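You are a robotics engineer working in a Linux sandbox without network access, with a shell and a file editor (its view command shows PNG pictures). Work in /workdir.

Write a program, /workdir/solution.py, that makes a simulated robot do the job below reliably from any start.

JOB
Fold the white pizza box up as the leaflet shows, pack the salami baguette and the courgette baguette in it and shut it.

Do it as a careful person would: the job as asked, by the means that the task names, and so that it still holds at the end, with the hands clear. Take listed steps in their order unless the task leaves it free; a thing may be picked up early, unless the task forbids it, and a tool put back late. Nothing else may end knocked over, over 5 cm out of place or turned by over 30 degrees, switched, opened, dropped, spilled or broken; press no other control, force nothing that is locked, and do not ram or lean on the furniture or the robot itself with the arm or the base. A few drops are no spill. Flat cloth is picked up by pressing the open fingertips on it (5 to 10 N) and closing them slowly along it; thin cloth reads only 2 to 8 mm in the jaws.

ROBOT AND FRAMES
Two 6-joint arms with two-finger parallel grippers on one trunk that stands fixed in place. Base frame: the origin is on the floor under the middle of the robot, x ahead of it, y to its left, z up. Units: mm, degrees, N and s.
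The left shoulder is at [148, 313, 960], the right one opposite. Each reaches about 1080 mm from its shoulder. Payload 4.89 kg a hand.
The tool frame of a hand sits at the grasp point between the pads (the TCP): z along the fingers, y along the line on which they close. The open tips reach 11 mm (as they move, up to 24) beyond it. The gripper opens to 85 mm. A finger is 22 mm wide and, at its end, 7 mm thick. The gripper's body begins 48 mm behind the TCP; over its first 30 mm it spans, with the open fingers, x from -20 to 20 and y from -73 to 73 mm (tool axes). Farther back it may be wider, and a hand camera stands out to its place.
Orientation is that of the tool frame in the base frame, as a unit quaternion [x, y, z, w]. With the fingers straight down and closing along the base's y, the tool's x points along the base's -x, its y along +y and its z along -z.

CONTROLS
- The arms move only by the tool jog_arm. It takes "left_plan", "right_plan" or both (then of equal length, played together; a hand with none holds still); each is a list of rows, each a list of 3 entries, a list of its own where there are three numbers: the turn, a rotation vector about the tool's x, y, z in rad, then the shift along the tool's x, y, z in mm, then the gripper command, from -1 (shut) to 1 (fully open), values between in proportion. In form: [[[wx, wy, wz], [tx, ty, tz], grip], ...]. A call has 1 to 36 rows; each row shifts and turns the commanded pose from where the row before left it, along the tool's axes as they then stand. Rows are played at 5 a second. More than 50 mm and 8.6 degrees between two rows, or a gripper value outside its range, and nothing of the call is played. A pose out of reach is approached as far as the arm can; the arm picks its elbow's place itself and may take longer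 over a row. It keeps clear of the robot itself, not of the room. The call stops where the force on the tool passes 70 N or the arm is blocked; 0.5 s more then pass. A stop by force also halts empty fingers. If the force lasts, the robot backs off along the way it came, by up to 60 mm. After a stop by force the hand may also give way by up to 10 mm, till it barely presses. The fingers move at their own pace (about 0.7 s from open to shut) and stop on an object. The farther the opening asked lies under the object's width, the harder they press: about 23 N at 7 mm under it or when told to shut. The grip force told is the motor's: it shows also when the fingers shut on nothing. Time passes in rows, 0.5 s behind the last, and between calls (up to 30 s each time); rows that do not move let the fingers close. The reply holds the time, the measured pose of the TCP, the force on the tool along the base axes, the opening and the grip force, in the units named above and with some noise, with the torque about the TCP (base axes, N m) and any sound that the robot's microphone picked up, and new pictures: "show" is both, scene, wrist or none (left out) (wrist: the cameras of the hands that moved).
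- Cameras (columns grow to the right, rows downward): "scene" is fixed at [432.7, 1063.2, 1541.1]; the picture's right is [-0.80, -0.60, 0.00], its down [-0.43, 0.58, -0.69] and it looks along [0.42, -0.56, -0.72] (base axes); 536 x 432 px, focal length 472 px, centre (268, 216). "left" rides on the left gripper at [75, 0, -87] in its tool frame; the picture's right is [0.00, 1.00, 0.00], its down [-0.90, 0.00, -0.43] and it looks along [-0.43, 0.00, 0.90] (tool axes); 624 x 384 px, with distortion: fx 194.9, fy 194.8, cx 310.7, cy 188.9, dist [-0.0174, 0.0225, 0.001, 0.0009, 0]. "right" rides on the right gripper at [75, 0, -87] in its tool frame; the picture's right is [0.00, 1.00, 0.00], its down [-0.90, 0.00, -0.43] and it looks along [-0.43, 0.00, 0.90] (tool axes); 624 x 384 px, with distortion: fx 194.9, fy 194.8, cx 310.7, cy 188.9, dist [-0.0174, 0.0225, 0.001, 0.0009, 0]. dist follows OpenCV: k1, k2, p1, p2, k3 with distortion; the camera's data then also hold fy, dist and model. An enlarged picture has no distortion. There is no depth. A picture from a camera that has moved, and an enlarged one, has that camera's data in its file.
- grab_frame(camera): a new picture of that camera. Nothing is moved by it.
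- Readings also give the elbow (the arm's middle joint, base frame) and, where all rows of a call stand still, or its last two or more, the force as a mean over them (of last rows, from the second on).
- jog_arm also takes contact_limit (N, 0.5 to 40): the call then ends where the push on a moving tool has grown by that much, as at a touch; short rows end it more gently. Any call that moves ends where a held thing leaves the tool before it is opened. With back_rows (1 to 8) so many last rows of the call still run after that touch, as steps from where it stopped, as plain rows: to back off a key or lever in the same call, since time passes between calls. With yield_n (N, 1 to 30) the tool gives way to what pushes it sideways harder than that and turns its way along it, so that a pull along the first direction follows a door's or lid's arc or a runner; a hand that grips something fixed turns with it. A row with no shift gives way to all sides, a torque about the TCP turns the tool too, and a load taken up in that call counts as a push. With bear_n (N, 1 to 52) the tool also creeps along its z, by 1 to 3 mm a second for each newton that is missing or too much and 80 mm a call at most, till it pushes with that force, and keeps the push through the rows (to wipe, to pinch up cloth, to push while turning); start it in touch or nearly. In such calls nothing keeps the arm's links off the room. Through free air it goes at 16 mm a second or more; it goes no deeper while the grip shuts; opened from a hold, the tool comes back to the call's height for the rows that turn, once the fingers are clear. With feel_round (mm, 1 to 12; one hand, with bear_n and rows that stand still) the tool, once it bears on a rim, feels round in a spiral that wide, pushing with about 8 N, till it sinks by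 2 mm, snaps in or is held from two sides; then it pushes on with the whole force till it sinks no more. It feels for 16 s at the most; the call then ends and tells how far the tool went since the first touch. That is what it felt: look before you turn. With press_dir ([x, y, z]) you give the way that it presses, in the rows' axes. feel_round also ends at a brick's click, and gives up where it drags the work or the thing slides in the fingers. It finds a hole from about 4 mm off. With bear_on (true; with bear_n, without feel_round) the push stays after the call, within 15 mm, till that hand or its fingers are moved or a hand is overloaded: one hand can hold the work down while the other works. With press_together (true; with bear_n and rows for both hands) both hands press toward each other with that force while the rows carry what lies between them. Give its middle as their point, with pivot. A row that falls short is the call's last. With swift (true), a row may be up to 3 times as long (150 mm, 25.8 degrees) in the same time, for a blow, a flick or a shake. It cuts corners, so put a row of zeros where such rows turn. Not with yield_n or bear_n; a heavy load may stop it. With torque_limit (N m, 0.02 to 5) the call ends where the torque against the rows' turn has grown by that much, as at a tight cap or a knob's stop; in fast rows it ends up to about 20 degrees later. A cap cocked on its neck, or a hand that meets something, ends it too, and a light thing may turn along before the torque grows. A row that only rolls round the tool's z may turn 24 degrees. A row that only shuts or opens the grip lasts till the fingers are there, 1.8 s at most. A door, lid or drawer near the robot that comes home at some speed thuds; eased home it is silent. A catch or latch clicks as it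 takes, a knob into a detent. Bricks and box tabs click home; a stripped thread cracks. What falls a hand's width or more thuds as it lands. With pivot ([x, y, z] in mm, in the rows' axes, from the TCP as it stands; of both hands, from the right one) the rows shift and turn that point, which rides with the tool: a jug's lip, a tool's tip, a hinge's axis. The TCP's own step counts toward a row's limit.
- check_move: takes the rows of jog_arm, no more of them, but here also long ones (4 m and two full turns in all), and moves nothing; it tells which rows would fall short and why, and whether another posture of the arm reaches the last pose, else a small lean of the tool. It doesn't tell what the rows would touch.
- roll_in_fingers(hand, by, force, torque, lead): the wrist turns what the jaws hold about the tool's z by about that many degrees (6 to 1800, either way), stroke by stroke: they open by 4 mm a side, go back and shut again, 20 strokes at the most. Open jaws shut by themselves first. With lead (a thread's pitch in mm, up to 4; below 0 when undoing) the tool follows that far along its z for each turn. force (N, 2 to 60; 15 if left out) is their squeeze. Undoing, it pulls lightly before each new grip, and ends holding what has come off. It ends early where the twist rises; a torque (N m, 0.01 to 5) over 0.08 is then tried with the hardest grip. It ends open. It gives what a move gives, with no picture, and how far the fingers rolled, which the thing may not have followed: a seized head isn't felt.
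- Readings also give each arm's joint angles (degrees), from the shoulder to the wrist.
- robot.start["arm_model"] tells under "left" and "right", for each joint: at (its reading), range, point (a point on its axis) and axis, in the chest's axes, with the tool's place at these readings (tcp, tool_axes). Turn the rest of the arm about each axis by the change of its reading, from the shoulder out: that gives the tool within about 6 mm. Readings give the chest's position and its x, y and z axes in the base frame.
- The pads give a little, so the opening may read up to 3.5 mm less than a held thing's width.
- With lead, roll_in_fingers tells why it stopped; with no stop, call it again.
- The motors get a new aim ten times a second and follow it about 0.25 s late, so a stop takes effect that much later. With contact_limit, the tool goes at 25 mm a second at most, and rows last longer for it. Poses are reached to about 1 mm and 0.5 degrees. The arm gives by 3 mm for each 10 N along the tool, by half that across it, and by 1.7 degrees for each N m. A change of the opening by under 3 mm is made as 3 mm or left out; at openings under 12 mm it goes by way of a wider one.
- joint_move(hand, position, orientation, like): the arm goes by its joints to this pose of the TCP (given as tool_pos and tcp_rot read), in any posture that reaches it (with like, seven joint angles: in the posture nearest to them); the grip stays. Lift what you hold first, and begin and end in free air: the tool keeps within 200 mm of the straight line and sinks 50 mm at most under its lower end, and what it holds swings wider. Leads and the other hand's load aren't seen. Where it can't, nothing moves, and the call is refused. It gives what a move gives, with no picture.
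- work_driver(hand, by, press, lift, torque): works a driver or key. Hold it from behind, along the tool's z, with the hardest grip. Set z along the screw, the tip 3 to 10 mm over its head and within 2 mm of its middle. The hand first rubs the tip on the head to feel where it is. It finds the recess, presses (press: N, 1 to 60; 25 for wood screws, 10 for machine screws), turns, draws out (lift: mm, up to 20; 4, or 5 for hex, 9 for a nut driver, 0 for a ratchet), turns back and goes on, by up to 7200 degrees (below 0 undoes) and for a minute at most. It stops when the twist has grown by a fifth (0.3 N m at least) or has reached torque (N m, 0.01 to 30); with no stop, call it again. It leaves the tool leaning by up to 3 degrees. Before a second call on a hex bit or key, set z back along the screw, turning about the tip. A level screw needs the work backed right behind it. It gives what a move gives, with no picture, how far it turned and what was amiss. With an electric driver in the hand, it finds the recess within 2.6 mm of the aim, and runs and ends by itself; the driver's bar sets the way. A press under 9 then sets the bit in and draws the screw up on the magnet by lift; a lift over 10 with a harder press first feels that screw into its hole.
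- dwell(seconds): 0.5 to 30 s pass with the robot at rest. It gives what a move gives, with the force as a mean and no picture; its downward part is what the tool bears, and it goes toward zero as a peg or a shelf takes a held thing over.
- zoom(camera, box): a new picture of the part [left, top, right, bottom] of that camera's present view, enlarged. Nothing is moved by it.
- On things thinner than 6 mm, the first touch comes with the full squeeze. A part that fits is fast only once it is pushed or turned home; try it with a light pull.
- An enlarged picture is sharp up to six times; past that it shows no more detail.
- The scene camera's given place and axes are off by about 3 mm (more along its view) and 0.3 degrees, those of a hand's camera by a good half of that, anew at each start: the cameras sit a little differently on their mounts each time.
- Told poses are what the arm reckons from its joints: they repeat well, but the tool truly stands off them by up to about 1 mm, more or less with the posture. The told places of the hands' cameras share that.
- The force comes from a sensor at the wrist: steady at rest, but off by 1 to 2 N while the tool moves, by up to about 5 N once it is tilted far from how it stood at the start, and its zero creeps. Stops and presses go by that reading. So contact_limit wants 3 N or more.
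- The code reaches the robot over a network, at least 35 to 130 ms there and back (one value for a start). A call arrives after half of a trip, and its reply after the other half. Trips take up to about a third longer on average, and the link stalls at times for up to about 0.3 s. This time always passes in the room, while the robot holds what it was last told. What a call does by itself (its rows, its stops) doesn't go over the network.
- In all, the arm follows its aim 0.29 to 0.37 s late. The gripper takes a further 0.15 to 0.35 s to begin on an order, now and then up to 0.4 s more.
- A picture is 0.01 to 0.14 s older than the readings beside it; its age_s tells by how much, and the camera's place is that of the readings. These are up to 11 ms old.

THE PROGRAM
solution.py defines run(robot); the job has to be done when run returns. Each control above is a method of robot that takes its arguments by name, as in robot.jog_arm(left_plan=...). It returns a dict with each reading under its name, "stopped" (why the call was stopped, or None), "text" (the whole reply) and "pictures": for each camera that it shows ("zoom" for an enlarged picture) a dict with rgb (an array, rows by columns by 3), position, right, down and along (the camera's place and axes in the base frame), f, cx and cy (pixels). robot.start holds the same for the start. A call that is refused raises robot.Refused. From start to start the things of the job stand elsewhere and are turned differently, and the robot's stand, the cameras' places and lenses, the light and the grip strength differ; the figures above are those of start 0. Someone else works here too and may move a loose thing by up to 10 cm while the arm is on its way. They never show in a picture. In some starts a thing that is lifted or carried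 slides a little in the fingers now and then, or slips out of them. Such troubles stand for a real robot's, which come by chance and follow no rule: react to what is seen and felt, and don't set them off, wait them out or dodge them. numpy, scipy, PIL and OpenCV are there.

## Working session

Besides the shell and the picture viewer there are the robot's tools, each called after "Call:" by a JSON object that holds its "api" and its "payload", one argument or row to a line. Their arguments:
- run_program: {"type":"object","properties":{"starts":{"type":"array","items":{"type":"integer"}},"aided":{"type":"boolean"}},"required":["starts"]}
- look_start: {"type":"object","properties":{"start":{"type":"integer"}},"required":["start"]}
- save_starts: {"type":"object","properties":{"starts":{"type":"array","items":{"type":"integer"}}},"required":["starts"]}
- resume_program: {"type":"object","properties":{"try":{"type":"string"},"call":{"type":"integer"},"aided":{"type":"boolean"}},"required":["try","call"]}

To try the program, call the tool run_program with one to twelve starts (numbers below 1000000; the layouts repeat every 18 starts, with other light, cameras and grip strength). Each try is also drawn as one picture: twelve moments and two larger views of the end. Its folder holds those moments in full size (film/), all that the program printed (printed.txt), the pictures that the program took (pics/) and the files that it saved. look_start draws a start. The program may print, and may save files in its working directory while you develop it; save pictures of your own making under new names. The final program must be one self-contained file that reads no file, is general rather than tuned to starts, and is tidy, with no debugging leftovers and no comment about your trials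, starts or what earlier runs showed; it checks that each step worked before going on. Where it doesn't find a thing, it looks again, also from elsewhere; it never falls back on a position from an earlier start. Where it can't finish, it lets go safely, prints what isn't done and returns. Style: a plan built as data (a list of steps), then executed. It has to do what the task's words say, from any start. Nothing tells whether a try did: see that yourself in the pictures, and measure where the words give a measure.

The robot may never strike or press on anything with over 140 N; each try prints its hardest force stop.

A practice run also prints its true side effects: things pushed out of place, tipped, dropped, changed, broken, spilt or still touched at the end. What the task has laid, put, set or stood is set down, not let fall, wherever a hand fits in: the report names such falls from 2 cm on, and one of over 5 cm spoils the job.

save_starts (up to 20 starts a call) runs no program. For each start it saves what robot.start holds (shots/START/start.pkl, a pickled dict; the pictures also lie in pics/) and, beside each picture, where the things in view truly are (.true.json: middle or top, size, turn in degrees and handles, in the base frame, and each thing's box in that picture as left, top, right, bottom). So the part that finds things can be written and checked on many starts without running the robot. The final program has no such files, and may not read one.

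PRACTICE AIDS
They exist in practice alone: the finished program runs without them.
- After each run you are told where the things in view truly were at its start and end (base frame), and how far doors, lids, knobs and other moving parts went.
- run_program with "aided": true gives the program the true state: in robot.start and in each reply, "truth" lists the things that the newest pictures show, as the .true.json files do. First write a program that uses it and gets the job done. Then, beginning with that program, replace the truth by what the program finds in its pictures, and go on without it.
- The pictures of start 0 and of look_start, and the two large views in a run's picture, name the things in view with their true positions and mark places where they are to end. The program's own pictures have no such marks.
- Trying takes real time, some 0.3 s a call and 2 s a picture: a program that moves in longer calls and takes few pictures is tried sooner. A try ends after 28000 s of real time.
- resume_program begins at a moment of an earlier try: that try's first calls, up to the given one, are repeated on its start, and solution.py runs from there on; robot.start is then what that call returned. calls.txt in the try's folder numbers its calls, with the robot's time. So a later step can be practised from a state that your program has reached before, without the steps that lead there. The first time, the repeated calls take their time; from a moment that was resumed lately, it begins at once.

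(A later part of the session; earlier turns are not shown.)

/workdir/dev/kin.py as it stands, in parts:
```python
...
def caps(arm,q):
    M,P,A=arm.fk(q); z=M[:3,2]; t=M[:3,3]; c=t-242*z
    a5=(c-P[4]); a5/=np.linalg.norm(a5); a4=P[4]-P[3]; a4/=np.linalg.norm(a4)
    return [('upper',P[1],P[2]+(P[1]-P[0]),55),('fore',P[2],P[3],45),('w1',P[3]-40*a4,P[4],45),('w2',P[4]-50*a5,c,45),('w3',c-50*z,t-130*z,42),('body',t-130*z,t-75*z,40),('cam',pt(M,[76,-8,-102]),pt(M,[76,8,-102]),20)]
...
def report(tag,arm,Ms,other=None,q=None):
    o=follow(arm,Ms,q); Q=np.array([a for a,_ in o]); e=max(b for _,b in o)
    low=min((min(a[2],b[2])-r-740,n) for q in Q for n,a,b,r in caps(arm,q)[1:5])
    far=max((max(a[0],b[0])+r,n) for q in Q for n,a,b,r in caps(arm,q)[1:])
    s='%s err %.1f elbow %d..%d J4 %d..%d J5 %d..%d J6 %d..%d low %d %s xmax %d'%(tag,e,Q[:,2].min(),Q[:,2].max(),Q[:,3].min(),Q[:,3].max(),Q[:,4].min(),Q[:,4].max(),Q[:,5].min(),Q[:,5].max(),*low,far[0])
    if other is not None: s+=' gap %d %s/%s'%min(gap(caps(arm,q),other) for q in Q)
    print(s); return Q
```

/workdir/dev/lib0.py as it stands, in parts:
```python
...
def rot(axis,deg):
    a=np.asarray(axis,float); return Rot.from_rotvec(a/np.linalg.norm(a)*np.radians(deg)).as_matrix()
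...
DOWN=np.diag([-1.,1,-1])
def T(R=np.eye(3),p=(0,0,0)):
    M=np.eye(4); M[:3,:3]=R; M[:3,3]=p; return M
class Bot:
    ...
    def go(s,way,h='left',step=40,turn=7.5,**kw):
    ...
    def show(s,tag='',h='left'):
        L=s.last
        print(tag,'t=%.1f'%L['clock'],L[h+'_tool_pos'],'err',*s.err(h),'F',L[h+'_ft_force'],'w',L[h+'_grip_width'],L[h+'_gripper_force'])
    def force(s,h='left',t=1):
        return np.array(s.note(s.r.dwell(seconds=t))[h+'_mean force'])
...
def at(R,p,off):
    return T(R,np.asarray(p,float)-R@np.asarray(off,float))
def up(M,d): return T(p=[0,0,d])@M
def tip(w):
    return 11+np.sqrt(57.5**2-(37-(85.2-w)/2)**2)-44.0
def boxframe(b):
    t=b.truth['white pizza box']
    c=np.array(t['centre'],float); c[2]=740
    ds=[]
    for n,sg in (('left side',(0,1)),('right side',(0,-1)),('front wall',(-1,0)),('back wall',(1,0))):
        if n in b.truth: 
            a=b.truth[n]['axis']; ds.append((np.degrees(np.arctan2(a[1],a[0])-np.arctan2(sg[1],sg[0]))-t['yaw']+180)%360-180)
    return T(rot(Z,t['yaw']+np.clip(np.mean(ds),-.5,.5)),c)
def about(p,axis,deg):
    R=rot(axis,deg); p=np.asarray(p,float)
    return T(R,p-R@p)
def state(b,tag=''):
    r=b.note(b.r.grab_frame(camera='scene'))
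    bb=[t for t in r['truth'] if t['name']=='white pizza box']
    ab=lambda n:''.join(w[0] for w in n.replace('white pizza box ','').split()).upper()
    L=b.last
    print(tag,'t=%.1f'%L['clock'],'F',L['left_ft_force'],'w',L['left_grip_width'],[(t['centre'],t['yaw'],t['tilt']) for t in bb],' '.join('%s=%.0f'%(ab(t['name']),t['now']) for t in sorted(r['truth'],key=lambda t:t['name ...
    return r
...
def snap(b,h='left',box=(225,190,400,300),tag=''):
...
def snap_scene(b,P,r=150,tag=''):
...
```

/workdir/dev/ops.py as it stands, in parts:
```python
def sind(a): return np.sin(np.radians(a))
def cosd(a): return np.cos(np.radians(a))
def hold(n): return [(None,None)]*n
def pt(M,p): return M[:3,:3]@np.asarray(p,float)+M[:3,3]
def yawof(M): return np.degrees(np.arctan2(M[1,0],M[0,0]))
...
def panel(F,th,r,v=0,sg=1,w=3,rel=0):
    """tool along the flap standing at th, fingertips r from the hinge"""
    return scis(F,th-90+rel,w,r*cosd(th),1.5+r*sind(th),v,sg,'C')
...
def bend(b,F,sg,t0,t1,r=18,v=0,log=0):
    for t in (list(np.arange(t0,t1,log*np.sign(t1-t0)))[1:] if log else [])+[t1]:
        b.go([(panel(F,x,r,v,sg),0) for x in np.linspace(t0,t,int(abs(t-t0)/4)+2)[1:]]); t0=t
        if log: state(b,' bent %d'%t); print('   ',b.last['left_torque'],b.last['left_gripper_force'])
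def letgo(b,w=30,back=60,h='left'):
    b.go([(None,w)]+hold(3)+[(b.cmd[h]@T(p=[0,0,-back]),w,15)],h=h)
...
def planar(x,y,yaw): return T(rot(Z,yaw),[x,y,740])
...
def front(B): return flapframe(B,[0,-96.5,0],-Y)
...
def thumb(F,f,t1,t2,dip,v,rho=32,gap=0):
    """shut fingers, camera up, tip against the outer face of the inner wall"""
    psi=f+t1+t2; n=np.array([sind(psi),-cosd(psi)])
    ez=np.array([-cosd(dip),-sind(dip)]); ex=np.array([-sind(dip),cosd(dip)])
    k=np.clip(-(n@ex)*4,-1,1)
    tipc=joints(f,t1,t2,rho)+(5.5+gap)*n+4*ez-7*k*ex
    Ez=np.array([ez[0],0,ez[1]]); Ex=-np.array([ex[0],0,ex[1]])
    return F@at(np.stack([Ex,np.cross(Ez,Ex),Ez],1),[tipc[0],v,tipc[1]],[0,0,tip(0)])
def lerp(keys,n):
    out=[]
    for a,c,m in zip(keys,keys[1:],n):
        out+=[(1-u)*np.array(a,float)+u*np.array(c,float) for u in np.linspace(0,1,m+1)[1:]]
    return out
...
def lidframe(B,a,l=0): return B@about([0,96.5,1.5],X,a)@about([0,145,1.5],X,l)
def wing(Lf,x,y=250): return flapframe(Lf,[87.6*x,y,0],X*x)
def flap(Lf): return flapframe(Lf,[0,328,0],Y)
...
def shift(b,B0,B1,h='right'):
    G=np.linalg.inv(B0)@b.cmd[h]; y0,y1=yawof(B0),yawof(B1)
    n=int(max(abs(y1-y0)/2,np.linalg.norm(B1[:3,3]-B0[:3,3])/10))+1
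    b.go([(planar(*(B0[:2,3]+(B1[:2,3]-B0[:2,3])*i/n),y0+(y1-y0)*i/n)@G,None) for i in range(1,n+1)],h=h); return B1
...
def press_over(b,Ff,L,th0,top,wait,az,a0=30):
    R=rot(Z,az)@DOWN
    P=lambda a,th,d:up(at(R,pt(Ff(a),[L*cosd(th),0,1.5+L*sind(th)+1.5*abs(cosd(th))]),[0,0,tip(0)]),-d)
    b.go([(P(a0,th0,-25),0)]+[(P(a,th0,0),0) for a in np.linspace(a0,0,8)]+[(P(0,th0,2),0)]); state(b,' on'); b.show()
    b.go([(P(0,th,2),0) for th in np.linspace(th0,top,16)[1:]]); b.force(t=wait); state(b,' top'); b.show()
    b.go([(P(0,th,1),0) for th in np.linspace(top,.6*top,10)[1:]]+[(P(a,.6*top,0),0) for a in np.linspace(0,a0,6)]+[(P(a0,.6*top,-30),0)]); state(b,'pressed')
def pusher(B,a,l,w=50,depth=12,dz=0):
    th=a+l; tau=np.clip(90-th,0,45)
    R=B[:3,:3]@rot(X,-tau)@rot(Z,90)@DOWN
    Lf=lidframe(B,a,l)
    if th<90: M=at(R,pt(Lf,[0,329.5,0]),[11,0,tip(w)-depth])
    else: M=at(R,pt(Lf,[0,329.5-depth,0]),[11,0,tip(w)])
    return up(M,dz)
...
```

```bash
cd /workdir; tail -34 runs/033_start15/calls.txt | tr '\n' ';'; grep -n "pressed" runs/033_start15/printed.txt | cut -c1-160
```

```text
242 624.9 s grab_frame;243 631.3 s jog_arm;244 638.0 s dwell;245 638.2 s grab_frame;246 638.3 s zoom;247 641.9 s jog_arm;248 644.3 s jog_arm;249 644.5 s grab_frame;250 646.7 s jog_arm;251 649.5 s jog_arm;252 649.6 s grab_frame;253 649.8 s zoom;254 655.3 s jog_arm;255 655.5 s grab_frame;256 659.3 s jog_arm;257 669.9 s dwell;258 670.1 s grab_frame;259 674.1 s jog_arm;260 674.2 s grab_frame;261 679.3 s jog_arm;262 679.4 s grab_frame;263 683.3 s jog_arm;264 693.9 s dwell;265 694.0 s grab_frame;266 698.1 s jog_arm;267 698.3 s grab_frame;268 701.9 s jog_arm;269 702.0 s grab_frame;270 705.9 s jog_arm;271 716.5 s dwell;272 716.6 s grab_frame;273 720.7 s jog_arm;274 720.8 s grab_frame;275 720.9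 s zoom;41:pressed t=674.1 F [0.8, 1.3, -0.3] w 0.0 [([716.0, 470.0, 741.0], 0.0, 0)] BW=14 FW=89 IW=88 LBE=90 LLW=82 LS=90 L=-2 LF=101 RBE=90 RLW=82 RS=90 WT=91
46:pressed t=698.1 F [1.0, 1.2, -0.9] w 0.0 [([714.0, 472.0, 741.0], 0.0, 0)] BW=12 FW=89 IW=88 LBE=90 LLW=95 LS=90 L=-1 LF=101 RBE=90 RLW=82 RS=90 WT=91
51:pressed t=720.7 F [1.6, 0.8, -0.8] w 0.0 [([714.0, 475.0, 741.0], -1.0, 0)] BW=12 FW=89 IW=88 LBE=90 LLW=95 LS=90 L=-2 LF=101 RBE=90 RLW=95 RS=90 WT=91
```

```bash
cd /workdir; cat >> dev/ops.py <<'E'
def pack(b):
    b.go([(up(b.cmd['left'],80),70)])
    B=boxframe(b)
    b.go([(T(rot(Z,0)@DOWN,[760,260,960]),70)]); r=state(b,'over')
    for name,x in (('salami baguette',36),('courgette baguette',-36)):
        t=b.truth[name]
        a=(t['yaw']+90)%180-90
        M=at(rot(Z,a)@DOWN,[t['centre'][0],t['centre'][1],755],[0,0,tip(50)])
        b.go([(up(M,100),70),(M,70,15),(M,47)]+hold(4)); b.show('grip')
        Q=at(rot(Z,yawof(B)+(90 if a>0 else -90))@DOWN,pt(B,[x,0,6]),[0,0,tip(50)])
        b.go([(up(M,110),None,15),(up(Q,120),None,25),(up(Q,10),None,15),(Q,None,3)]+hold(1)); b.show('down')
        b.go([(None,57)]+hold(3)+[(up(Q,130),57,15)]); state(b,'packed')
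def backstop(B,gap=1,dip=35,w=60):
    ez=np.array([0,cosd(dip),-sind(dip)]); ex=np.array([0,-sind(dip),-cosd(dip)])
    return B@at(np.stack([ex,np.cross(ez,ex),ez],1),[0,-98-gap,30],[-11,0,tip(w)])
def shut(b,w=50,a0=8,amax=88):
    B=boxframe(b)
    P=lambda a,l,dz=0:pusher(B,a,l,w,dz=dz)
    S=P(a0,0)
    b.go([(T(DOWN,[640,650,960]),50),(T(rot(Z,90)@DOWN,[680,800,940]),50)])
    K=backstop(B); b.go([(up(T(p=[0,-40,0])@K,80),60),(T(p=[0,-20,0])@K,60),(K,60,5)],h='right'); b.show('backstop','right')
    b.go([(up(S@T(p=[0,0,-50]),50),w),(S@T(p=[0,0,-50]),w),(S,w,10)]); state(b,"under")
    K=[(a0,0),(60,10),(amax,10),(amax,20),(amax,30),(amax,50),(amax,65),(amax,78),(amax,90)]
    for p,q,n in zip(K,K[1:],(16,8,4,4,6,5,4,4)):
        b.go([(P(*k),w) for k in lerp([p,q],[n])]+hold(1)); state(b,str(q))
        if q[1] in (20,30,50,65,78,90): snap_scene(b,pt(B,[0,0,60]),170,str(q))
    for d in (3,6): b.go([(P(90,90,-d),w,2)]+hold(2)); state(b,'press')
    b.go([(P(90,90,10),w,3),(P(90,90,120),w,20)]); state(b,'off')
    b.go([(up(T(p=[0,-60,0])@b.cmd['right'],60),60)],h='right')
    for i in range(3): b.force(t=20); state(b,'later')
    snap(b,box=(160,60,464,300))
E
cat > dev/e28.py <<'E'
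def run(robot):
    b=Bot(robot); r=state(b,'start')
    b.go([(T(DOWN,[560,-50,1000]),None)],h='right')
    pack(b)
    shut(b)
E
cat dev/lib0.py dev/ops.py dev/e28.py > solution.py
```

```text
(no output)
```

Call:
{"api": "resume_program", "payload": {
  "try": "033_start15",
  "call": 260,
  "aided": true
}}

```text
start 15: the program ran to its end; ended at 829 s after 54 calls; force stops 2, the hardest at 108 N; side effects: none; picture: runs/037_start15/film.png
truly, at the start (base frame, mm): white pizza box middle [757.0, 511.0, 741.0], turned -10.0 degrees; salami baguette middle [891.0, 214.0, 763.0], turned 115.0 degrees; white pizza box inside top [757.0, 513.0, 743.0], turned -10.0 degrees; courgette baguette middle [804.0, 182.0, 763.0], turned 107.0 degrees; white pizza box left side middle [643.0, 531.0, 741.0], turned to 0.0 degrees (shut 90.0, open 0.0); white pizza box left front ear middle [622.0, 411.0, 741.0], turned to -0.0 degrees (shut 90.0, open 0.0); white pizza box left back ear middle [664.0, 650.0, 741.0], turned to 0.0 degrees (shut 90.0, open 0.0); white pizza box front wall middle [736.0, 392.0, 741.0], turned to -0.0 degrees (shut 90.0, open 0.0); white pizza box back wall middle [778.0, 630.0, 741.0], turned to -0.0 degrees (shut 90.0, open 0.0); white pizza box wall top middle [731.0, 365.0, 741.0], turned to -0.0 degrees (shut 90.0, open 0.0); white pizza box left lid wing middle [694.0, 766.0, 741.0], turned to 0.0 degrees (shut 90.0, open 0.0); white pizza box inner wall middle [727.0, 339.0, 741.0], turned to 0.0 degrees (shut 90.0, open 0.0); white pizza box lid middle [798.0, 744.0, 741.0], turned to 0.0 degrees (shut 90.0, open 0.0)
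truly, at the end (base frame, mm): white pizza box middle [717.0, 478.0, 741.0], turned -1.0 degrees; salami baguette middle [750.0, 477.0, 754.0], turned 91.0 degrees; white pizza box inside top [717.0, 480.0, 743.0], turned -1.0 degrees; courgette baguette middle [687.0, 483.0, 754.0], turned 86.0 degrees; white pizza box wall top middle [716.0, 352.0, 783.0], turned to 36.0 degrees (shut 90.0, open 0.0); white pizza box inner wall middle [716.0, 373.0, 797.0], turned to 64.6 degrees (shut 90.0, open 0.0); white pizza box front wall middle [716.0, 367.0, 761.0], turned to 52.3 degrees (shut 90.0, open 0.0); white pizza box right front ear middle [783.0, 383.0, 770.0], turned to 87.3 degrees (shut 90.0, open 0.0); white pizza box left front ear middle [649.0, 385.0, 770.0], turned to 88.0 degrees (shut 90.0, open 0.0); white pizza box lid flap middle [718.0, 573.0, 964.0], turned to 82.8 degrees (shut 90.0, open 0.0); serving board middle [848.0, 198.0, 746.0], turned 110.0 degrees; white pizza box lid middle [718.0, 598.0, 872.0], turned to 39.3 degrees (shut 90.0, open 0.0); white pizza box left side middle [621.0, 479.0, 765.0], turned to 79.8 degrees (shut 90.0, open 0.0); white pizza box right side middle [813.0, 477.0, 765.0], turned to 79.8 degrees (shut 90.0, open 0.0); white pizza box left lid wing middle [613.0, 592.0, 875.0], turned to 19.0 degrees (shut 90.0, open 0.0); white pizza box right lid wing middle [823.0, 591.0, 875.0], turned to 18.8 degrees (shut 90.0, open 0.0)
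truly, parts that move: white pizza box left side turns from 90 (shut) to 0 (open) degrees: 0 at the start, 0 to 91.6 on the way, 79.8 at the end; white pizza box left front ear turns from 90 (shut) to 0 (open) degrees: -0 at the start, -0 to 88 on the way, 88 at the end; white pizza box left back ear turns from 90 (shut) to 0 (open) degrees: 0 at the start, 0 to 144.1 on the way, 144.1 at the end; white pizza box front wall turns from 90 (shut) to 0 (open) degrees: -0 at the start, -0 to 89.9 on the way, 52.3 at the end; white pizza box back wall turns from 90 (shut) to 0 (open) degrees: -0 at the start, -0 to 102.3 on the way, 100.9 at the end; white pizza box wall top turns from 90 (shut) to 0 (open) degrees: -0 at the start, -0 to 91.4 on the way, 36 at the end; white pizza box left lid wing turns from 90 (shut) to 0 (open) degrees: 0 at the start, -3.7 to 140.2 on the way, 19 at the end; white pizza box inner wall turns from 90 (shut) to 0 (open) degrees: 0 at the start, 0 to 109 on the way, 64.6 at the end
0.7 0.0
under t=733.5 F [1.8, 2.2, -0.4] w 51.3 [([716.0, 470.0, 741.0], 0.0, 0)] BW=14 FW=89 IW=88 LLW=82 LS=90 L=-2 LF=101 RBE=90 RLW=82 RS=90 WT=91
(60, 10) t=737.9 F [1.7, 2.2, -0.9] w 51.5 [([716.0, 470.0, 741.0], 0.0, 0)] BW=63 FW=89 IW=88 LLW=82 LS=90 L=6 LF=101 RBE=90 RLW=82 RS=90 WT=91
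(88, 10) t=740.7 F [1.3, 2.1, -0.6] w 48.3 [([716.0, 468.0, 741.0], 0.0, 0)] BW=88 FW=89 IW=88 LLW=82 LS=90 L=9 LF=101 RBE=90 RLW=82 RS=90 WT=91
(88, 20) t=742.6 F [2.0, 2.3, -0.5] w 48.3 [([716.0, 468.0, 741.0], 0.0, 0)] BW=90 FW=89 IW=88 LBE=90 LLW=82 LS=90 L=16 LF=101 RLW=82 RS=90 WT=91
(88, 30) t=744.8 F [1.5, 2.0, 0.0] w 48.3 [([716.0, 468.0, 741.0], 0.0, 0)] BW=90 FW=89 IW=88 LBE=90 LLW=82 LS=90 L=26 LF=101 RLW=82 RS=90 WT=91
(88, 50) t=747.6 F [-1.6, 12.2, 21.0] w 49.9 [([717.0, 468.0, 743.0], 0.0, 1)] BW=91 FW=89 IW=91 LBE=97 LLW=79 LS=89 L=42 LF=101 RLW=79 RS=89 WT=88
STOPPED stopped in row 5 (left hand): the force on the tool passed its limit at 88 N (the readings
(88, 65) t=749.7 F [-0.9, 7.1, 12.4] w 48.1 [([719.0, 465.0, 747.0], -1.0, 3)] BW=91 FW=90 IW=105 LBE=108 LLW=75 LS=88 L=42 LF=101 RLW=76 RS=88 WT=74
STOPPED stopped in row 3 (left hand): the force on the tool passed its limit at 108 N (the reading
(88, 78) t=751.5 F [1.8, 5.5, 7.5] w 48.8 [([719.0, 463.0, 749.0], -1.0, 5)] BW=91 FW=90 IW=109 LLW=74 LS=88 L=42 LF=101 RBE=109 RLW=75 RS=88 WT=70
(88, 90) t=755.0 F [2.0, 9.3, 14.7] w 68.3 [([717.0, 467.0, 741.0], -1.0, 0)] BW=102 FW=77 IW=63 LFE=87 LLW=4 LS=80 L=63 LF=88 RBE=144 RLW=4 RS=80 WT=35
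press t=757.9 F [1.4, 6.8, 7.9] w 68.1 [([717.0, 467.0, 742.0], 0.0, 0)] BW=102 FW=81 IW=65 LFE=88 LLW=-3 LS=81 L=68 LF=76 RFE=88 RLW=-3 RS=81 WT=30
press t=759.7 F [1.6, 3.6, 9.4] w 64.9 [([717.0, 467.0, 741.0], 0.0, 0)] BW=101 FW=82 IW=65 LFE=88 LLW=-4 LS=82 L=71 LF=68 RFE=88 RLW=-4 RS=82 WT=34
STOPPED stopped in row 4 (left hand): the held thing left the tool; the commanded pose is now the 
off t=764.9 F [1.5, 1.0, -0.9] w 50.4 [([717.0, 478.0, 741.0], -1.0, 0)] FW=61 IW=65 LFE=88 LLW=19 LS=80 L=39 LF=83 RFE=87 RLW=19 RS=80 WT=36
later t=787.1 F [1.3, 1.0, -0.8] w 50.4 [([717.0, 478.0, 741.0], -1.0, 0)] FW=52 IW=65 LFE=88 LLW=19 LS=80 L=39 LF=83 RFE=87 RLW=19 RS=80 WT=36
later t=807.9 F [1.5, 1.0, -0.9] w 50.4 [([717.0, 478.0, 741.0], -1.0, 0)] FW=52 IW=65 LFE=88 LLW=19 LS=80 L=39 LF=83 RFE=87 RLW=19 RS=80 WT=36
later t=828.7 F [1.5, 0.9, -1.1] w 50.4 [([717.0, 478.0, 741.0], -1.0, 0)] FW=52 IW=65 LFE=88 LLW=19 LS=80 L=39 LF=83 RFE=87 RLW=19 RS=80 WT=36
```

```bash
cd /workdir; cat >> dev/ops.py <<'E'
def pusher2(B,a,l,s,tau,w=50):
    R=B[:3,:3]@rot(X,-tau)@rot(Z,90)@DOWN
    k=11 if a+l+tau<180 else -11
    return at(R,pt(lidframe(B,a,l),[0,145+s,0]),[k,0,tip(w)])
def fork(B,a,l,f,s=25,r=22,sg=1,v=0,gap=0):
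    Lf=lidframe(np.eye(4),a,l)
    U=pt(Lf,[v,328-s,-gap]); Lo=pt(Lf@about([0,328,1.5],X,f),[v,328+r,-gap])
    w=np.linalg.norm(U-Lo); e=(U-Lo)/w; ez=np.array([0,e[2],-e[1]]); ey=sg*e
    return B@at(np.stack([np.cross(ey,ez),ey,ez],1),(U+Lo)/2,[0,0,tip(w)]),w
def rearstop(B,y,z=40,tau=45,w=50):
    return B@at(rot(X,-tau)@rot(Z,90)@DOWN,[0,y,z],[11,0,tip(w)])
E
cat > /tmp/k1.py <<'E'
exec(open('/workdir/dev/kin.py').read())
for pose in ((690,455,0),(690,450,12),(690,450,20),(740,450,12)):
    B=planar(*pose); print(pose)
    home=[T(rot(Z,0)@DOWN,[560,650,950]),T(rot(Z,90)@DOWN,[660,650,950])]
    q=report(' push',L,home+[pusher(B,8,0),pusher(B,88,10),pusher2(B,90,60,110,30)])[-1]; oc=caps(L,q)
    for sg in (1,-1):
        report(' fork%d'%sg,R,[T(DOWN,[550,100,1000])]+[fork(B,90,l,f,sg=sg)[0] for l,f in ((60,70),(70,105),(80,105))],oc)
    report(' stop',L,home+[rearstop(B,102)])
for l,f in ((60,70),(65,70),(70,105),(80,105)):
    M,w=fork(np.eye(4),90,l,f); print(l,f,round(w,1),np.round(M[:3,3]),np.degrees(np.arcsin(-M[2,2])))
E
python3 /tmp/k1.py
```

```text
(690, 455, 0)
 push err 0.0 elbow 48..106 J4 74..117 J5 63..90 J6 -38..67 low 81 w3 xmax 734
 fork1 err 727.4 elbow 71..123 J4 -66..102 J5 60..89 J6 35..45 low -36 w2 xmax 611 gap 202 cam/upper
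 fork-1 err 658.4 elbow 2..71 J4 -66..127 J5 28..89 J6 35..175 low -164 w3 xmax 791 gap 67 cam/cam
 stop err 0.0 elbow 82..106 J4 96..117 J5 56..90 J6 -38..56 low 97 w3 xmax 734
(690, 450, 12)
 push err 0.0 elbow 73..106 J4 90..119 J5 59..90 J6 -38..78 low 81 w3 xmax 721
 fork1 err 732.7 elbow 71..122 J4 -66..102 J5 55..89 J6 27..35 low -33 w2 xmax 611 gap 222 body/upper
 fork-1 err 797.3 elbow 71..133 J4 -66..102 J5 89..162 J6 35..175 low 34 w2 xmax 611 gap 229 w2/upper
 stop err 0.0 elbow 90..106 J4 109..117 J5 51..90 J6 -38..56 low 97 w3 xmax 704
(690, 450, 20)
 push err 0.0 elbow 87..106 J4 100..126 J5 57..90 J6 -38..86 low 81 w3 xmax 721
 fork1 err 741.0 elbow 71..122 J4 -66..102 J5 52..89 J6 17..35 low -29 w2 xmax 611 gap 223 body/upper
 fork-1 err 763.3 elbow 71..124 J4 -66..102 J5 89..157 J6 35..175 low 36 w2 xmax 611 gap 227 w2/upper
 stop err 0.0 elbow 90..106 J4 113..119 J5 49..90 J6 -38..59 low 97 w3 xmax 704
(740, 450, 12)
 push err 0.0 elbow 65..106 J4 88..117 J5 57..90 J6 -38..80 low 81 w3 xmax 771
 fork1 err 743.8 elbow 71..119 J4 -66..102 J5 54..89 J6 25..35 low -47 w2 xmax 611 gap 230 cam/upper
 fork-1 err 799.0 elbow 71..127 J4 -66..102 J5 89..161 J6 35..175 low 23 w2 xmax 611 gap 228 w2/upper
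 stop err 0.0 elbow 87..106 J4 107..117 J5 50..90 J6 -38..56 low 97 w3 xmax 743
60 70 40.3 [  0. -61. 152.] 87.4497339268069
65 70 40.3 [  0. -69. 138.] 82.44973392680672
70 105 31.1 [  0. -76. 119.] 61.89148575038758
80 105 31.1 [  0. -86.  88.] 51.891485750387616
```

```bash
cd /workdir; cat >> dev/ops.py <<'E'
def hook(B,a,l,w=60,s=14,v=0,tau=None):
    th=a+l
    if tau is None: tau=np.clip(90-th,0,45)
    R=B[:3,:3]@rot(X,-tau)@DOWN
    Lf=lidframe(B,a,l)
    if th<90: return at(R,pt(Lf,[v,329.5,0]),[0,w/2,tip(w)-s])
    return at(R,pt(Lf,[v,329.5-s,0]),[0,w/2,tip(w)])
def shut2(b,a0=8,v=15,s=16):
    B=boxframe(b); F=front(B); w=60
    S=hook(B,a0,0,v=v,s=s)
    b.go([(T(DOWN,[640,650,960]),w),(up(S@T(p=[0,0,-50]),50),w)])
    K=thumb(F,90,90,0,26,-76,rho=-1); print(np.round(pt(np.linalg.inv(B)@K,[11,0,tip(0)]),1))
    b.go([(up(K@T(p=[0,0,-60]),60),0),(up(K,15),0),(up(K,6),0,5)],h='right'); f0=b.force('right')
    b.go([(up(K,-12),0,3)],h='right'); print(b.force('right')-f0); b.show('hold','right'); state(b,'held')
    b.go([(S@T(p=[0,0,-50]),w),(S,w,10)]); state(b,"under"); b.show()
    Ks=[(a0,0),(60,10),(88,10),(88,55)]
    for p,q,n in zip(Ks,Ks[1:],(16,8,12)):
        b.go([(hook(B,*k,v=v,s=s),w) for k in lerp([p,q],[n])]+hold(1)); state(b,str(q))
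    Ks=[(88,55,66),(88,62,70),(88,72,106),(88,78,106),(88,83,106)]
    b.go([fork(B,*Ks[0],s=s,v=v)]+hold(2)); state(b,'fork')
    for p,q,n in zip(Ks,Ks[1:],(3,10,4,4)):
        b.go([fork(B,*k,s=s,v=v) for k in lerp([p,q],[n])]+hold(1)); state(b,str(q)); b.show(); snap(b,box=(160,60,464,300))
    M,w0=fork(B,*Ks[-1],s=s,v=v); d0=90-np.degrees(np.arcsin(-M[2,2]))
    b.go([(hook(B,88,83,w=x,s=s,v=v,tau=-d),x) for x,d in zip(np.linspace(w0,50,6)[1:],np.linspace(d0,0,6)[1:])]+hold(2)); state(b,'released flap')
    b.go([(up(K,8),0,5),(up(K,30)@T(p=[0,0,-150]),0,30)],h='right'); state(b,'right off')
    b.go([(hook(B,88,l,w=50,s=s,v=v),50) for l in np.linspace(83,92,6)[1:]]+hold(2)); state(b,'down')
    M=b.cmd['left']
    for d in (3,6): b.go([(up(M,-d),50,2)]+hold(2)); state(b,'press')
    b.go([(up(M,10),50,3),(up(M,120),50,20)]); state(b,'off')
    for i in range(3): b.force(t=25); state(b,'later')
    snap(b,box=(160,60,464,300))
E
cat > dev/e29.py <<'E'
def run(robot):
    b=Bot(robot); b.grip['left']=0; r=state(b,'start')
    B=planar(715,470,15); Ff=lambda a:flap(lidframe(B,a))
    b.go([(panel(Ff(a),th,20,0,1),0) for th,a in zip(np.linspace(50,118,20),np.linspace(10,4,20))]); b.force(t=5); state(b,'top')
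    bend(b,Ff(4),1,118,72,r=20)
    B=shift(b,B,planar(690,455,10),'left'); state(b,'turned')
    b.go([(panel(Ff(a),72,20,0,1),0) for a in np.linspace(4,20,6)]); letgo(b,w=20); state(b,'flap done')
    b.go([(T(DOWN,[560,-50,1000]),None)],h='right')
    for x in (-1,1):
        B=boxframe(b)
        press_over(b,lambda a:wing(lidframe(B,a),x,260),39,85,155,10,10)
    pack(b)
    shut2(b)
E
cat dev/lib0.py dev/ops.py dev/e29.py > solution.py
```

```text
(no output)
```

Call:
{"api": "resume_program", "payload": {
  "try": "033_start15",
  "call": 242,
  "aided": true
}}

```text
start 15: the program ran to its end; ended at 871 s after 85 calls; force stops 0; side effects: pressed on long bench with the arm or base; picture: runs/038_start15/film.png
truly, at the start (base frame, mm): white pizza box middle [757.0, 511.0, 741.0], turned -10.0 degrees; salami baguette middle [891.0, 214.0, 763.0], turned 115.0 degrees; white pizza box inside top [757.0, 513.0, 743.0], turned -10.0 degrees; courgette baguette middle [804.0, 182.0, 763.0], turned 107.0 degrees; white pizza box left side middle [643.0, 531.0, 741.0], turned to 0.0 degrees (shut 90.0, open 0.0); white pizza box left front ear middle [622.0, 411.0, 741.0], turned to -0.0 degrees (shut 90.0, open 0.0); white pizza box left back ear middle [664.0, 650.0, 741.0], turned to 0.0 degrees (shut 90.0, open 0.0); white pizza box front wall middle [736.0, 392.0, 741.0], turned to -0.0 degrees (shut 90.0, open 0.0); white pizza box back wall middle [778.0, 630.0, 741.0], turned to -0.0 degrees (shut 90.0, open 0.0); white pizza box wall top middle [731.0, 365.0, 741.0], turned to -0.0 degrees (shut 90.0, open 0.0); white pizza box left lid wing middle [694.0, 766.0, 741.0], turned to 0.0 degrees (shut 90.0, open 0.0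); white pizza box inner wall middle [727.0, 339.0, 741.0], turned to 0.0 degrees (shut 90.0, open 0.0); white pizza box lid middle [798.0, 744.0, 741.0], turned to 0.0 degrees (shut 90.0, open 0.0)
truly, at the end (base frame, mm): white pizza box middle [679.0, 432.0, 741.0], turned -9.0 degrees; salami baguette middle [715.0, 424.0, 754.0], turned 82.0 degrees; white pizza box inside top [679.0, 434.0, 743.0], turned -9.0 degrees; courgette baguette middle [643.0, 436.0, 754.0], turned 81.0 degrees; white pizza box wall top middle [664.0, 340.0, 789.0], turned to 91.1 degrees (shut 90.0, open 0.0); white pizza box front wall middle [663.0, 336.0, 766.0], turned to 89.4 degrees (shut 90.0, open 0.0); white pizza box inner wall middle [664.0, 343.0, 766.0], turned to 88.0 degrees (shut 90.0, open 0.0); white pizza box left front ear middle [602.0, 350.0, 766.0], turned to 89.6 degrees (shut 90.0, open 0.0); white pizza box right side middle [769.0, 417.0, 766.0], turned to 89.5 degrees (shut 90.0, open 0.0); white pizza box left side middle [588.0, 446.0, 766.0], turned to 89.3 degrees (shut 90.0, open 0.0); white pizza box lid flap middle [701.0, 574.0, 964.0], turned to 72.8 degrees (shut 90.0, open 0.0); white pizza box right lid wing middle [783.0, 545.0, 871.0], turned to 94.8 degrees (shut 90.0, open 0.0); white pizza box lid middle [702.0, 577.0, 865.0], turned to 36.9 degrees (shut 90.0, open 0.0); white pizza box right back ear middle [757.0, 514.0, 766.0], turned to 89.3 degrees (shut 90.0, open 0.0); white pizza box left back ear middle [629.0, 534.0, 766.0], turned to 90.6 degrees (shut 90.0, open 0.0); white pizza box left lid wing middle [599.0, 584.0, 870.0], turned to 33.4 degrees (shut 90.0, open 0.0)
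truly, parts that move: white pizza box left side turns from 90 (shut) to 0 (open) degrees: 0 at the start, 0 to 91.6 on the way, 89.3 at the end; white pizza box left front ear turns from 90 (shut) to 0 (open) degrees: -0 at the start, -0 to 89.6 on the way, 89.6 at the end; white pizza box left back ear turns from 90 (shut) to 0 (open) degrees: 0 at the start, 0 to 108.3 on the way, 90.6 at the end; white pizza box front wall turns from 90 (shut) to 0 (open) degrees: -0 at the start, -0 to 90.5 on the way, 89.4 at the end; white pizza box back wall turns from 90 (shut) to 0 (open) degrees: -0 at the start, -0 to 91.2 on the way, 43.5 at the end; white pizza box wall top turns from 90 (shut) to 0 (open) degrees: -0 at the start, -0 to 91.5 on the way, 91.1 at the end; white pizza box left lid wing turns from 90 (shut) to 0 (open) degrees: 0 at the start, 0 to 140.2 on the way, 33.4 at the end; white pizza box inner wall turns from 90 (shut) to 0 (open) degrees: 0 at the start, 0 to 91.2 on the way, 88 at the end
9 [678.3, 365.4, 896.0] err [-0.0, -0.4, 1.4] [-0.0, -0.1, 0.1] F [1.0, 0.4, 2.4] w 32.9 2.0
(88, 72, 106) t=772.3 F [-1.4, 1.1, 0.6] w 25.5 [([676.0, 425.0, 742.0], -9.0, 0)] BW=91 FW=89 IW=91 LBE=92 LLW=17 LS=89 L=68 LF=126 RBE=92 RLW=95 RS=90 WT=88
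 t=772.3 [676.3, 348.6, 857.3] err [-0.8, 0.6, 0.3] [-0.2, -0.1, 0.3] F [-1.4, 1.1, 0.6] w 25.5 3.5
(88, 78, 106) t=774.5 F [-2.6, 3.6, 10.4] w 25.5 [([676.0, 425.0, 742.0], -9.0, 0)] BW=91 FW=90 IW=90 LBE=92 LLW=10 LS=89 L=73 LF=124 RBE=92 RLW=95 RS=90 WT=90
 t=774.5 [676.2, 342.1, 841.2] err [-0.5, 0.1, 3.6] [1.3, 0.3, 1.3] F [-2.6, 3.6, 10.4] w 25.5 4.1
STOPPED stopped in row 5 (right hand): the arm was blocked (hand on the other arm); the commanded 
(88, 83, 106) t=777.1 F [-15.6, -3.0, 39.7] w 24.4 [([679.0, 432.0, 741.0], -9.0, 0)] BW=44 FW=89 IW=88 LBE=91 LS=89 L=37 LF=73 RBE=89 RLW=95 RS=90 WT=91
 t=777.1 [669.8, 329.6, 873.1] err [0.0, 0.0, 0.0] [-0.0, 0.0, -0.0] F [-15.6, -3.0, 39.7] w 24.4 0.0
STOPPED stopped in row 3 (right hand): the arm was blocked (hand on the other arm); the commanded 
released flap t=780.5 F [-10.9, -12.4, 18.7] w 30.4 [([679.0, 432.0, 741.0], -9.0, 0)] BW=44 FW=89 IW=88 LBE=91 LFE=90 LS=89 L=37 RBE=89 RLW=95 RS=90 WT=91
STOPPED stopped in row 7 (right hand): the arm was blocked (hand on the other arm); the commanded 
right off t=783.2 F [4.3, 7.3, 0.2] w 30.4 [([679.0, 432.0, 741.0], -9.0, 0)] BW=44 FW=89 IW=88 LBE=91 LFE=90 LS=89 L=37 RBE=89 RLW=95 RS=90 WT=91
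down t=786.5 F [0.9, 0.7, -0.4] w 50.4 [([679.0, 432.0, 741.0], -9.0, 0)] BW=44 FW=89 IW=88 LBE=91 LFE=90 LS=89 L=37 RBE=89 RLW=95 RS=90 WT=91
press t=788.4 F [1.4, 1.2, -0.3] w 50.4 [([679.0, 432.0, 741.0], -9.0, 0)] BW=44 FW=89 IW=88 LBE=91 LFE=90 LS=89 L=37 RBE=89 RLW=95 RS=90 WT=91
press t=790.1 F [1.4, 1.5, -0.2] w 50.4 [([679.0, 432.0, 741.0], -9.0, 0)] BW=44 FW=89 IW=88 LBE=91 LFE=90 LS=89 L=37 RBE=89 RLW=95 RS=90 WT=91
off t=793.5 F [1.0, 1.1, -0.8] w 50.4 [([679.0, 432.0, 741.0], -9.0, 0)] FW=89 IW=88 LBE=91 LFE=90 LLW=33 LS=89 L=37 LF=73 RBE=89 RLW=95 RS=90 WT=91
later t=819.3 F [1.0, 1.4, -1.1] w 50.4 [([679.0, 432.0, 741.0], -9.0, 0)] FW=89 IW=88 LBE=91 LFE=90 LLW=33 LS=89 L=37 LF=73 RBE=89 RLW=95 RS=90 WT=91
later t=845.0 F [1.1, 1.0, -1.2] w 50.4 [([679.0, 432.0, 741.0], -9.0, 0)] FW=89 IW=88 LBE=91 LFE=90 LLW=33 LS=89 L=37 LF=73 RBE=89 RLW=95 RS=90 WT=91
later t=870.9 F [0.9, 0.6, -0.9] w 50.4 [([679.0, 432.0, 741.0], -9.0, 0)] FW=89 IW=88 LBE=91 LFE=90 LLW=33 LS=89 L=37 LF=73 RBE=89 RLW=95 RS=90 WT=91
```

```bash
cd /workdir; head -44 runs/038_start15/printed.txt | cut -c1-190
```

```text
start t=624.9 F [1.4, 1.8, 0.0] w 3.2 [([716.0, 463.0, 743.0], 15.0, 1)] BW=10 FW=89 IW=88 LBE=90 LLW=82 LS=90 L=-2 LF=50 RBE=90 RLW=82 WT=91
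top t=635.6 F [0.3, 0.1, -0.7] w 3.2 [([717.0, 476.0, 757.0], 15.0, 9)] BW=11 FW=89 IW=88 LBE=90 LLW=82 LS=90 LF=119 RBE=90 RLW=82 RS=90 WT=91
turned t=640.4 F [1.4, 1.6, -0.1] w 2.8 [([694.0, 454.0, 757.0], 10.0, 9)] BW=12 FW=89 IW=88 LBE=90 LLW=82 LS=90 L=-2 LF=75 RBE=90 RLW=82 RS=90 WT=91
flap done t=645.5 F [1.3, 1.1, -0.5] w 20.0 [([694.0, 452.0, 741.0], 10.0, 0)] BW=18 FW=89 IW=88 LBE=90 LLW=82 LS=90 L=-1 LF=69 RBE=90 RLW=82 WT=91
 on t=652.9 F [0.7, 1.8, 1.3] w 0.0 [([690.0, 453.0, 770.0], 9.0, 14)] BW=13 IW=88 LBE=90 LLW=82 LS=90 L=-1 LF=69 RBE=90 RLW=82 RS=90 WT=91
 t=652.9 [558.0, 691.4, 801.8] err [0.5, 0.1, -0.9] [-0.6, 0.1, -0.4] F [0.7, 1.8, 1.3] w 0.0 29.1
 top t=667.5 F [0.9, 1.4, 0.7] w 0.0 [([623.0, 422.0, 793.0], -17.0, 31)] BW=13 IW=88 LBE=90 LLW=51 LS=90 L=-5 LF=68 RBE=90 RLW=82 RS=90 WT=91
 t=667.5 [596.3, 699.0, 780.9] err [0.7, 0.7, -0.7] [-0.6, 0.1, -0.3] F [0.9, 1.4, 0.7] w 0.0 28.4
pressed t=671.7 F [1.4, 1.1, -0.8] w 0.0 [([668.0, 429.0, 741.0], -3.0, 0)] BW=12 IW=88 LBE=90 LLW=67 LS=90 L=-2 LF=68 RBE=90 RLW=82 RS=90 WT=91
 on t=675.4 F [1.9, -1.1, 7.0] w 0.0 [([669.0, 432.0, 761.0], -2.0, 12)] BW=12 IW=88 LBE=90 LLW=67 LS=90 LF=68 RBE=90 RLW=79 RS=90 WT=91
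 t=675.4 [772.4, 685.5, 804.8] err [2.1, 0.7, 2.1] [-0.6, -0.0, -0.3] F [1.9, -1.1, 7.0] w 0.0 29.0
 top t=690.1 F [0.9, 0.8, 3.4] w 0.0 [([668.0, 435.0, 761.0], -4.0, 11)] BW=12 IW=88 LBE=90 LLW=67 LS=90 LF=68 RBE=90 RLW=159 RS=90 WT=91
 t=690.1 [732.1, 688.2, 781.6] err [0.6, 1.7, 0.0] [-0.6, 0.1, -0.3] F [0.9, 0.8, 3.4] w 0.0 29.5
pressed t=694.3 F [1.4, 0.8, -0.7] w 0.0 [([668.0, 433.0, 741.0], -4.0, 0)] BW=12 IW=88 LBE=90 LLW=67 LS=90 L=-2 LF=68 RBE=90 RLW=95 RS=90 WT=91
over t=698.8 F [1.4, 1.7, -0.9] w 70.4 [([668.0, 433.0, 741.0], -4.0, 0)] BW=12 FW=89 IW=88 LBE=90 LS=90 RBE=90 RLW=95 RS=90 WT=91
STOPPED stopped in row 21 (left hand): the held thing left the tool; the commanded pose is now the
grip t=707.3 [891.1, 214.2, 775.6] err [0.1, 0.2, -0.5] [0.0, 0.3, -0.2] F [1.3, 0.7, -1.4] w 48.8 5.7
down t=714.7 [704.0, 430.7, 766.4] err [0.1, -0.1, -0.7] [-0.2, 0.1, -0.0] F [1.3, 1.3, -0.8] w 48.8 5.3
packed t=718.3 F [1.1, 1.3, -0.8] w 57.5 [([668.0, 433.0, 741.0], -4.0, 0)] BW=12 FW=89 IW=88 LBE=90 LLW=67 LS=90 L=-2 RBE=90 RLW=95 RS=90 WT=91
STOPPED stopped in row 19 (left hand): the held thing left the tool; the commanded pose is now the
grip t=725.3 [814.8, 186.2, 775.8] err [-0.2, 0.2, -0.3] [0.1, 0.1, -0.1] F [1.7, 0.8, -0.4] w 48.8 5.7
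down t=733.0 [632.5, 435.7, 767.9] err [0.4, 0.5, 0.8] [0.1, -0.2, -0.0] F [1.4, 0.7, -0.7] w 48.8 5.7
packed t=736.8 F [1.3, 1.3, -1.0] w 57.5 [([668.0, 433.0, 741.0], -4.0, 0)] BW=12 FW=89 IW=88 LBE=90 LLW=67 LS=90 L=-2 RBE=90 RLW=95 RS=90 WT=91
[-76.  -89.   49.5]
[-3.3   0.2  18.44]
hold t=751.7 [583.4, 333.5, 808.8] err [-1.4, 0.8, 10.8] [0.1, -1.2, -0.5] F [-4.6, -0.1, 18.2] w 0.0 29.1
held t=751.7 F [2.2, 2.1, -0.8] w 60.5 [([668.0, 433.0, 742.0], -4.0, 1)] BW=12 FW=90 IW=88 LBE=90 LLW=67 LS=90 L=-2 LF=68 RBE=90 RLW=95 RS=90 WT=91
under t=754.1 F [2.0, 2.1, -0.4] w 60.5 [([668.0, 433.0, 742.0], -4.0, 1)] BW=12 FW=90 IW=88 LBE=90 LLW=67 LS=90 L=-2 LF=68 RBE=90 RLW=95 RS=90 WT=91
 t=754.1 [704.4, 739.3, 795.7] err [-0.1, -0.3, -0.1] [0.1, -0.1, 0.1] F [2.0, 2.1, -0.4] w 60.5 0.1
(60, 10) t=758.5 F [1.5, 2.5, -0.9] w 60.5 [([669.0, 433.0, 742.0], -4.0, 1)] BW=63 FW=90 IW=88 LBE=90 LLW=67 LS=90 L=6 LF=68 RBE=90 RLW=95 RS=90 WT=92
(88, 10) t=761.2 F [1.3, 1.7, -1.1] w 60.5 [([669.0, 433.0, 742.0], -4.0, 1)] BW=89 FW=90 IW=88 LBE=90 LLW=67 LS=90 L=9 LF=68 RBE=90 RLW=95 RS=90 WT=92
(88, 55) t=765.5 F [2.1, 1.2, 3.2] w 60.0 [([675.0, 427.0, 743.0], -9.0, 1)] BW=91 FW=90 IW=91 LBE=104 LLW=47 LS=89 L=48 LF=68 RBE=104 RLW=95 RS=90 WT=88
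fork t=767.1 F [1.7, -1.3, 2.1] w 32.4 [([676.0, 425.0, 743.0], -9.0, 1)] BW=90 FW=90 IW=91 LBE=91 LLW=45 LS=89 L=50 LF=90 RBE=91 RLW=95 RS=90 WT=88
(88, 62, 70) t=768.9 F [1.0, 0.4, 2.4] w 32.9 [([676.0, 425.0, 742.0], -9.0, 0)] BW=91 FW=89 IW=91 LBE=94 LLW=33 LS=89 L=57 LF=94 RBE=94 RLW=95 RS=90 WT=88
 t=768.9 [678.3, 365.4, 896.0] err [-0.0, -0.4, 1.4] [-0.0, -0.1, 0.1] F [1.0, 0.4, 2.4] w 32.9 2.0
(88, 72, 106) t=772.3 F [-1.4, 1.1, 0.6] w 25.5 [([676.0, 425.0, 742.0], -9.0, 0)] BW=91 FW=89 IW=91 LBE=92 LLW=17 LS=89 L=68 LF=126 RBE=92 RLW=95 RS=90 WT=88
 t=772.3 [676.3, 348.6, 857.3] err [-0.8, 0.6, 0.3] [-0.2, -0.1, 0.3] F [-1.4, 1.1, 0.6] w 25.5 3.5
(88, 78, 106) t=774.5 F [-2.6, 3.6, 10.4] w 25.5 [([676.0, 425.0, 742.0], -9.0, 0)] BW=91 FW=90 IW=90 LBE=92 LLW=10 LS=89 L=73 LF=124 RBE=92 RLW=95 RS=90 WT=90
 t=774.5 [676.2, 342.1, 841.2] err [-0.5, 0.1, 3.6] [1.3, 0.3, 1.3] F [-2.6, 3.6, 10.4] w 25.5 4.1
STOPPED stopped in row 5 (right hand): the arm was blocked (hand on the other arm); the commanded 
(88, 83, 106) t=777.1 F [-15.6, -3.0, 39.7] w 24.4 [([679.0, 432.0, 741.0], -9.0, 0)] BW=44 FW=89 IW=88 LBE=91 LS=89 L=37 LF=73 RBE=89 RLW=95 RS=90 WT=91
 t=777.1 [669.8, 329.6, 873.1] err [0.0, 0.0, 0.0] [-0.0, 0.0, -0.0] F [-15.6, -3.0, 39.7] w 24.4 0.0
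STOPPED stopped in row 3 (right hand): the arm was blocked (hand on the other arm); the commanded 
released flap t=780.5 F [-10.9, -12.4, 18.7] w 30.4 [([679.0, 432.0, 741.0], -9.0, 0)] BW=44 FW=89 IW=88 LBE=91 LFE=90 LS=89 L=37 RBE=89 RLW=95 RS=90 WT=91
```

```bash
cd /workdir; cat >> dev/ops.py <<'E'
def shut3(b,a0=8,v=20,s=58):
    B=boxframe(b); F=front(B); w=70
    S=hook(B,a0,0,w,v=v,s=16)
    b.go([(T(DOWN,[640,650,960]),w),(up(S@T(p=[0,0,-50]),50),w)])
    K=thumb(F,90,90,0,26,-76,rho=-3)
    b.go([(up(K@T(p=[0,0,-60]),60),0),(up(K,15),0),(up(K,6),0,5)],h='right'); f0=b.force('right')
    b.go([(up(K,-10),0,3)],h='right'); print(b.force('right')-f0); b.show('hold','right'); state(b,'held')
    b.go([(S@T(p=[0,0,-50]),w),(S,w,10)]); state(b,"under"); b.show()
    Ks=[(a0,0),(60,10),(88,10)]
    for p,q,n in zip(Ks,Ks[1:],(16,8)):
        b.go([(hook(B,*k,w,v=v,s=16),w) for k in lerp([p,q],[n])]+hold(1)); state(b,str(q))
    Ks=[(88,10,16,0,70),(88,22,30,35,85),(88,35,s,42,85),(88,60,s,25,85)]
    for p,q,n in zip(Ks,Ks[1:],(8,8,8)):
        b.go([(hook(B,k[0],k[1],k[4],v=v,s=k[2],tau=k[3]),k[4]) for k in lerp([p,q],[n])]+hold(1)); state(b,str(q))
    Ks=[(88,62,62),(88,64,75),(88,72,106),(88,78,106),(88,83,106)]
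    M,w0=fork(B,*Ks[0],s=s,v=v); d0=np.degrees(np.arcsin(-(B[:3,1]@M[:3,2])))
    b.go([(hook(B,88,62,85,v=v,s=s,tau=d0),85),(M,w0)]+hold(2),turn=4); state(b,'fork'); snap(b,box=(160,60,464,300))
    for p,q,n in zip(Ks,Ks[1:],(3,10,4,4)):
        b.go([fork(B,*k,s=s,v=v) for k in lerp([p,q],[n])]+hold(1)); state(b,str(q)); b.show(); snap(b,box=(160,60,464,300))
    M,w0=fork(B,*Ks[-1],s=s,v=v); d0=np.degrees(np.arcsin(-(B[:3,1]@M[:3,2])))
    b.go([(hook(B,88,83,w=x,s=s,v=v,tau=d),x) for x,d in zip(np.linspace(w0,85,6)[1:],np.linspace(d0,5,6)[1:])]+hold(2)); state(b,'released flap')
    b.go([(up(K,8),0,5),(up(K,20)@T(p=[0,0,-100]),0,30)],h='right'); state(b,'right off')
    b.go([(hook(B,88,l,w=85,s=s,v=v,tau=3),85) for l in np.linspace(83,92,6)[1:]]+hold(2)); state(b,'down')
    M=b.cmd['left']
    for d in (3,6): b.go([(up(M,-d),85,2)]+hold(2)); state(b,'press')
    b.go([(up(M,10),85,3),(up(M,120),85,20)]); state(b,'off')
    for i in range(3): b.force(t=25); state(b,'later')
    snap(b,box=(160,60,464,300))
E
sed -i 's/planar(690,455,10)/planar(712,460,0)/; s/155,10,10)/155,10,0)/; s/shut2/shut3/' dev/e29.py
cat > /tmp/k1.py <<'E'
exec(open('/workdir/dev/kin.py').read())
for pose in ((712,460,0),(765,460,0)):
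    B=planar(*pose); print(pose); s=58
    K=thumb(front(B),90,90,0,26,-76,rho=-3)
    q=report(' thumb',R,[T(DOWN,[550,100,1000]),K])[-1]; oc=caps(R,q)
    home=[T(rot(Z,0)@DOWN,[640,650,960])]
    S=hook(B,8,0,70,v=20,s=16)
    report(' start',L,home+[up(S@T(p=[0,0,-50]),50),S],oc)
    report(' hook',L,home+[hook(B,k[0],k[1],k[4],v=20,s=k[2],tau=k[3]) for k in [(88,10,16,0,70),(88,22,30,35,85),(88,35,s,42,85),(88,60,s,25,85)]],oc)
    report(' fork',L,home+[fork(B,*k,s=s,v=20)[0] for k in [(88,62,62),(88,64,75),(88,72,106),(88,78,106),(88,83,106)]],oc)
for k in [(88,62,62),(88,64,75),(88,72,106),(88,78,106),(88,83,106)]:
    M,w=fork(np.eye(4),*k,s=58); print(k,round(w,1),np.round(M[:3,3]),np.degrees(np.arcsin(-M[1,2])))
E
python3 /tmp/k1.py; cat dev/lib0.py dev/ops.py dev/e29.py > solution.py
```

```text
(712, 460, 0)
 thumb err 0.0 elbow 52..71 J4 102..175 J5 42..89 J6 -32..35 low 17 w2 xmax 720
 start err 0.0 elbow 28..92 J4 56..113 J5 60..90 J6 -57..-34 low 107 w3 xmax 776 gap 311 upper/upper
 hook err 0.0 elbow 77..92 J4 90..113 J5 53..90 J6 -35..-18 low 222 w3 xmax 776 gap 140 body/body
 fork err 0.0 elbow 88..92 J4 113..129 J5 76..104 J6 -34..-4 low 166 w3 xmax 776 gap 55 cam/body
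(765, 460, 0)
 thumb err 0.0 elbow 39..71 J4 102..166 J5 40..89 J6 -34..35 low 20 w2 xmax 765
 start err 509.7 elbow 2..92 J4 -66..113 J5 49..90 J6 -57..-34 low -204 w3 xmax 752 gap 311 upper/body
 hook err 0.0 elbow 65..92 J4 87..113 J5 53..90 J6 -34..-16 low 222 w3 xmax 829 gap 140 body/body
 fork err 0.0 elbow 77..92 J4 112..124 J5 76..104 J6 -34..-4 low 166 w3 xmax 829 gap 55 cam/body
(88, 62, 62) 72.5 [  0. -41. 138.] 13.811658390824155
(88, 64, 75) 68.9 [  0. -43. 132.] 9.053771565330573
(88, 72, 106) 58.1 [  0. -49. 112.] -3.366129370099242
(88, 78, 106) 58.1 [  0. -55.  96.] -9.366129370099248
(88, 83, 106) 58.1 [  0. -58.  83.] -14.36612937009928
```

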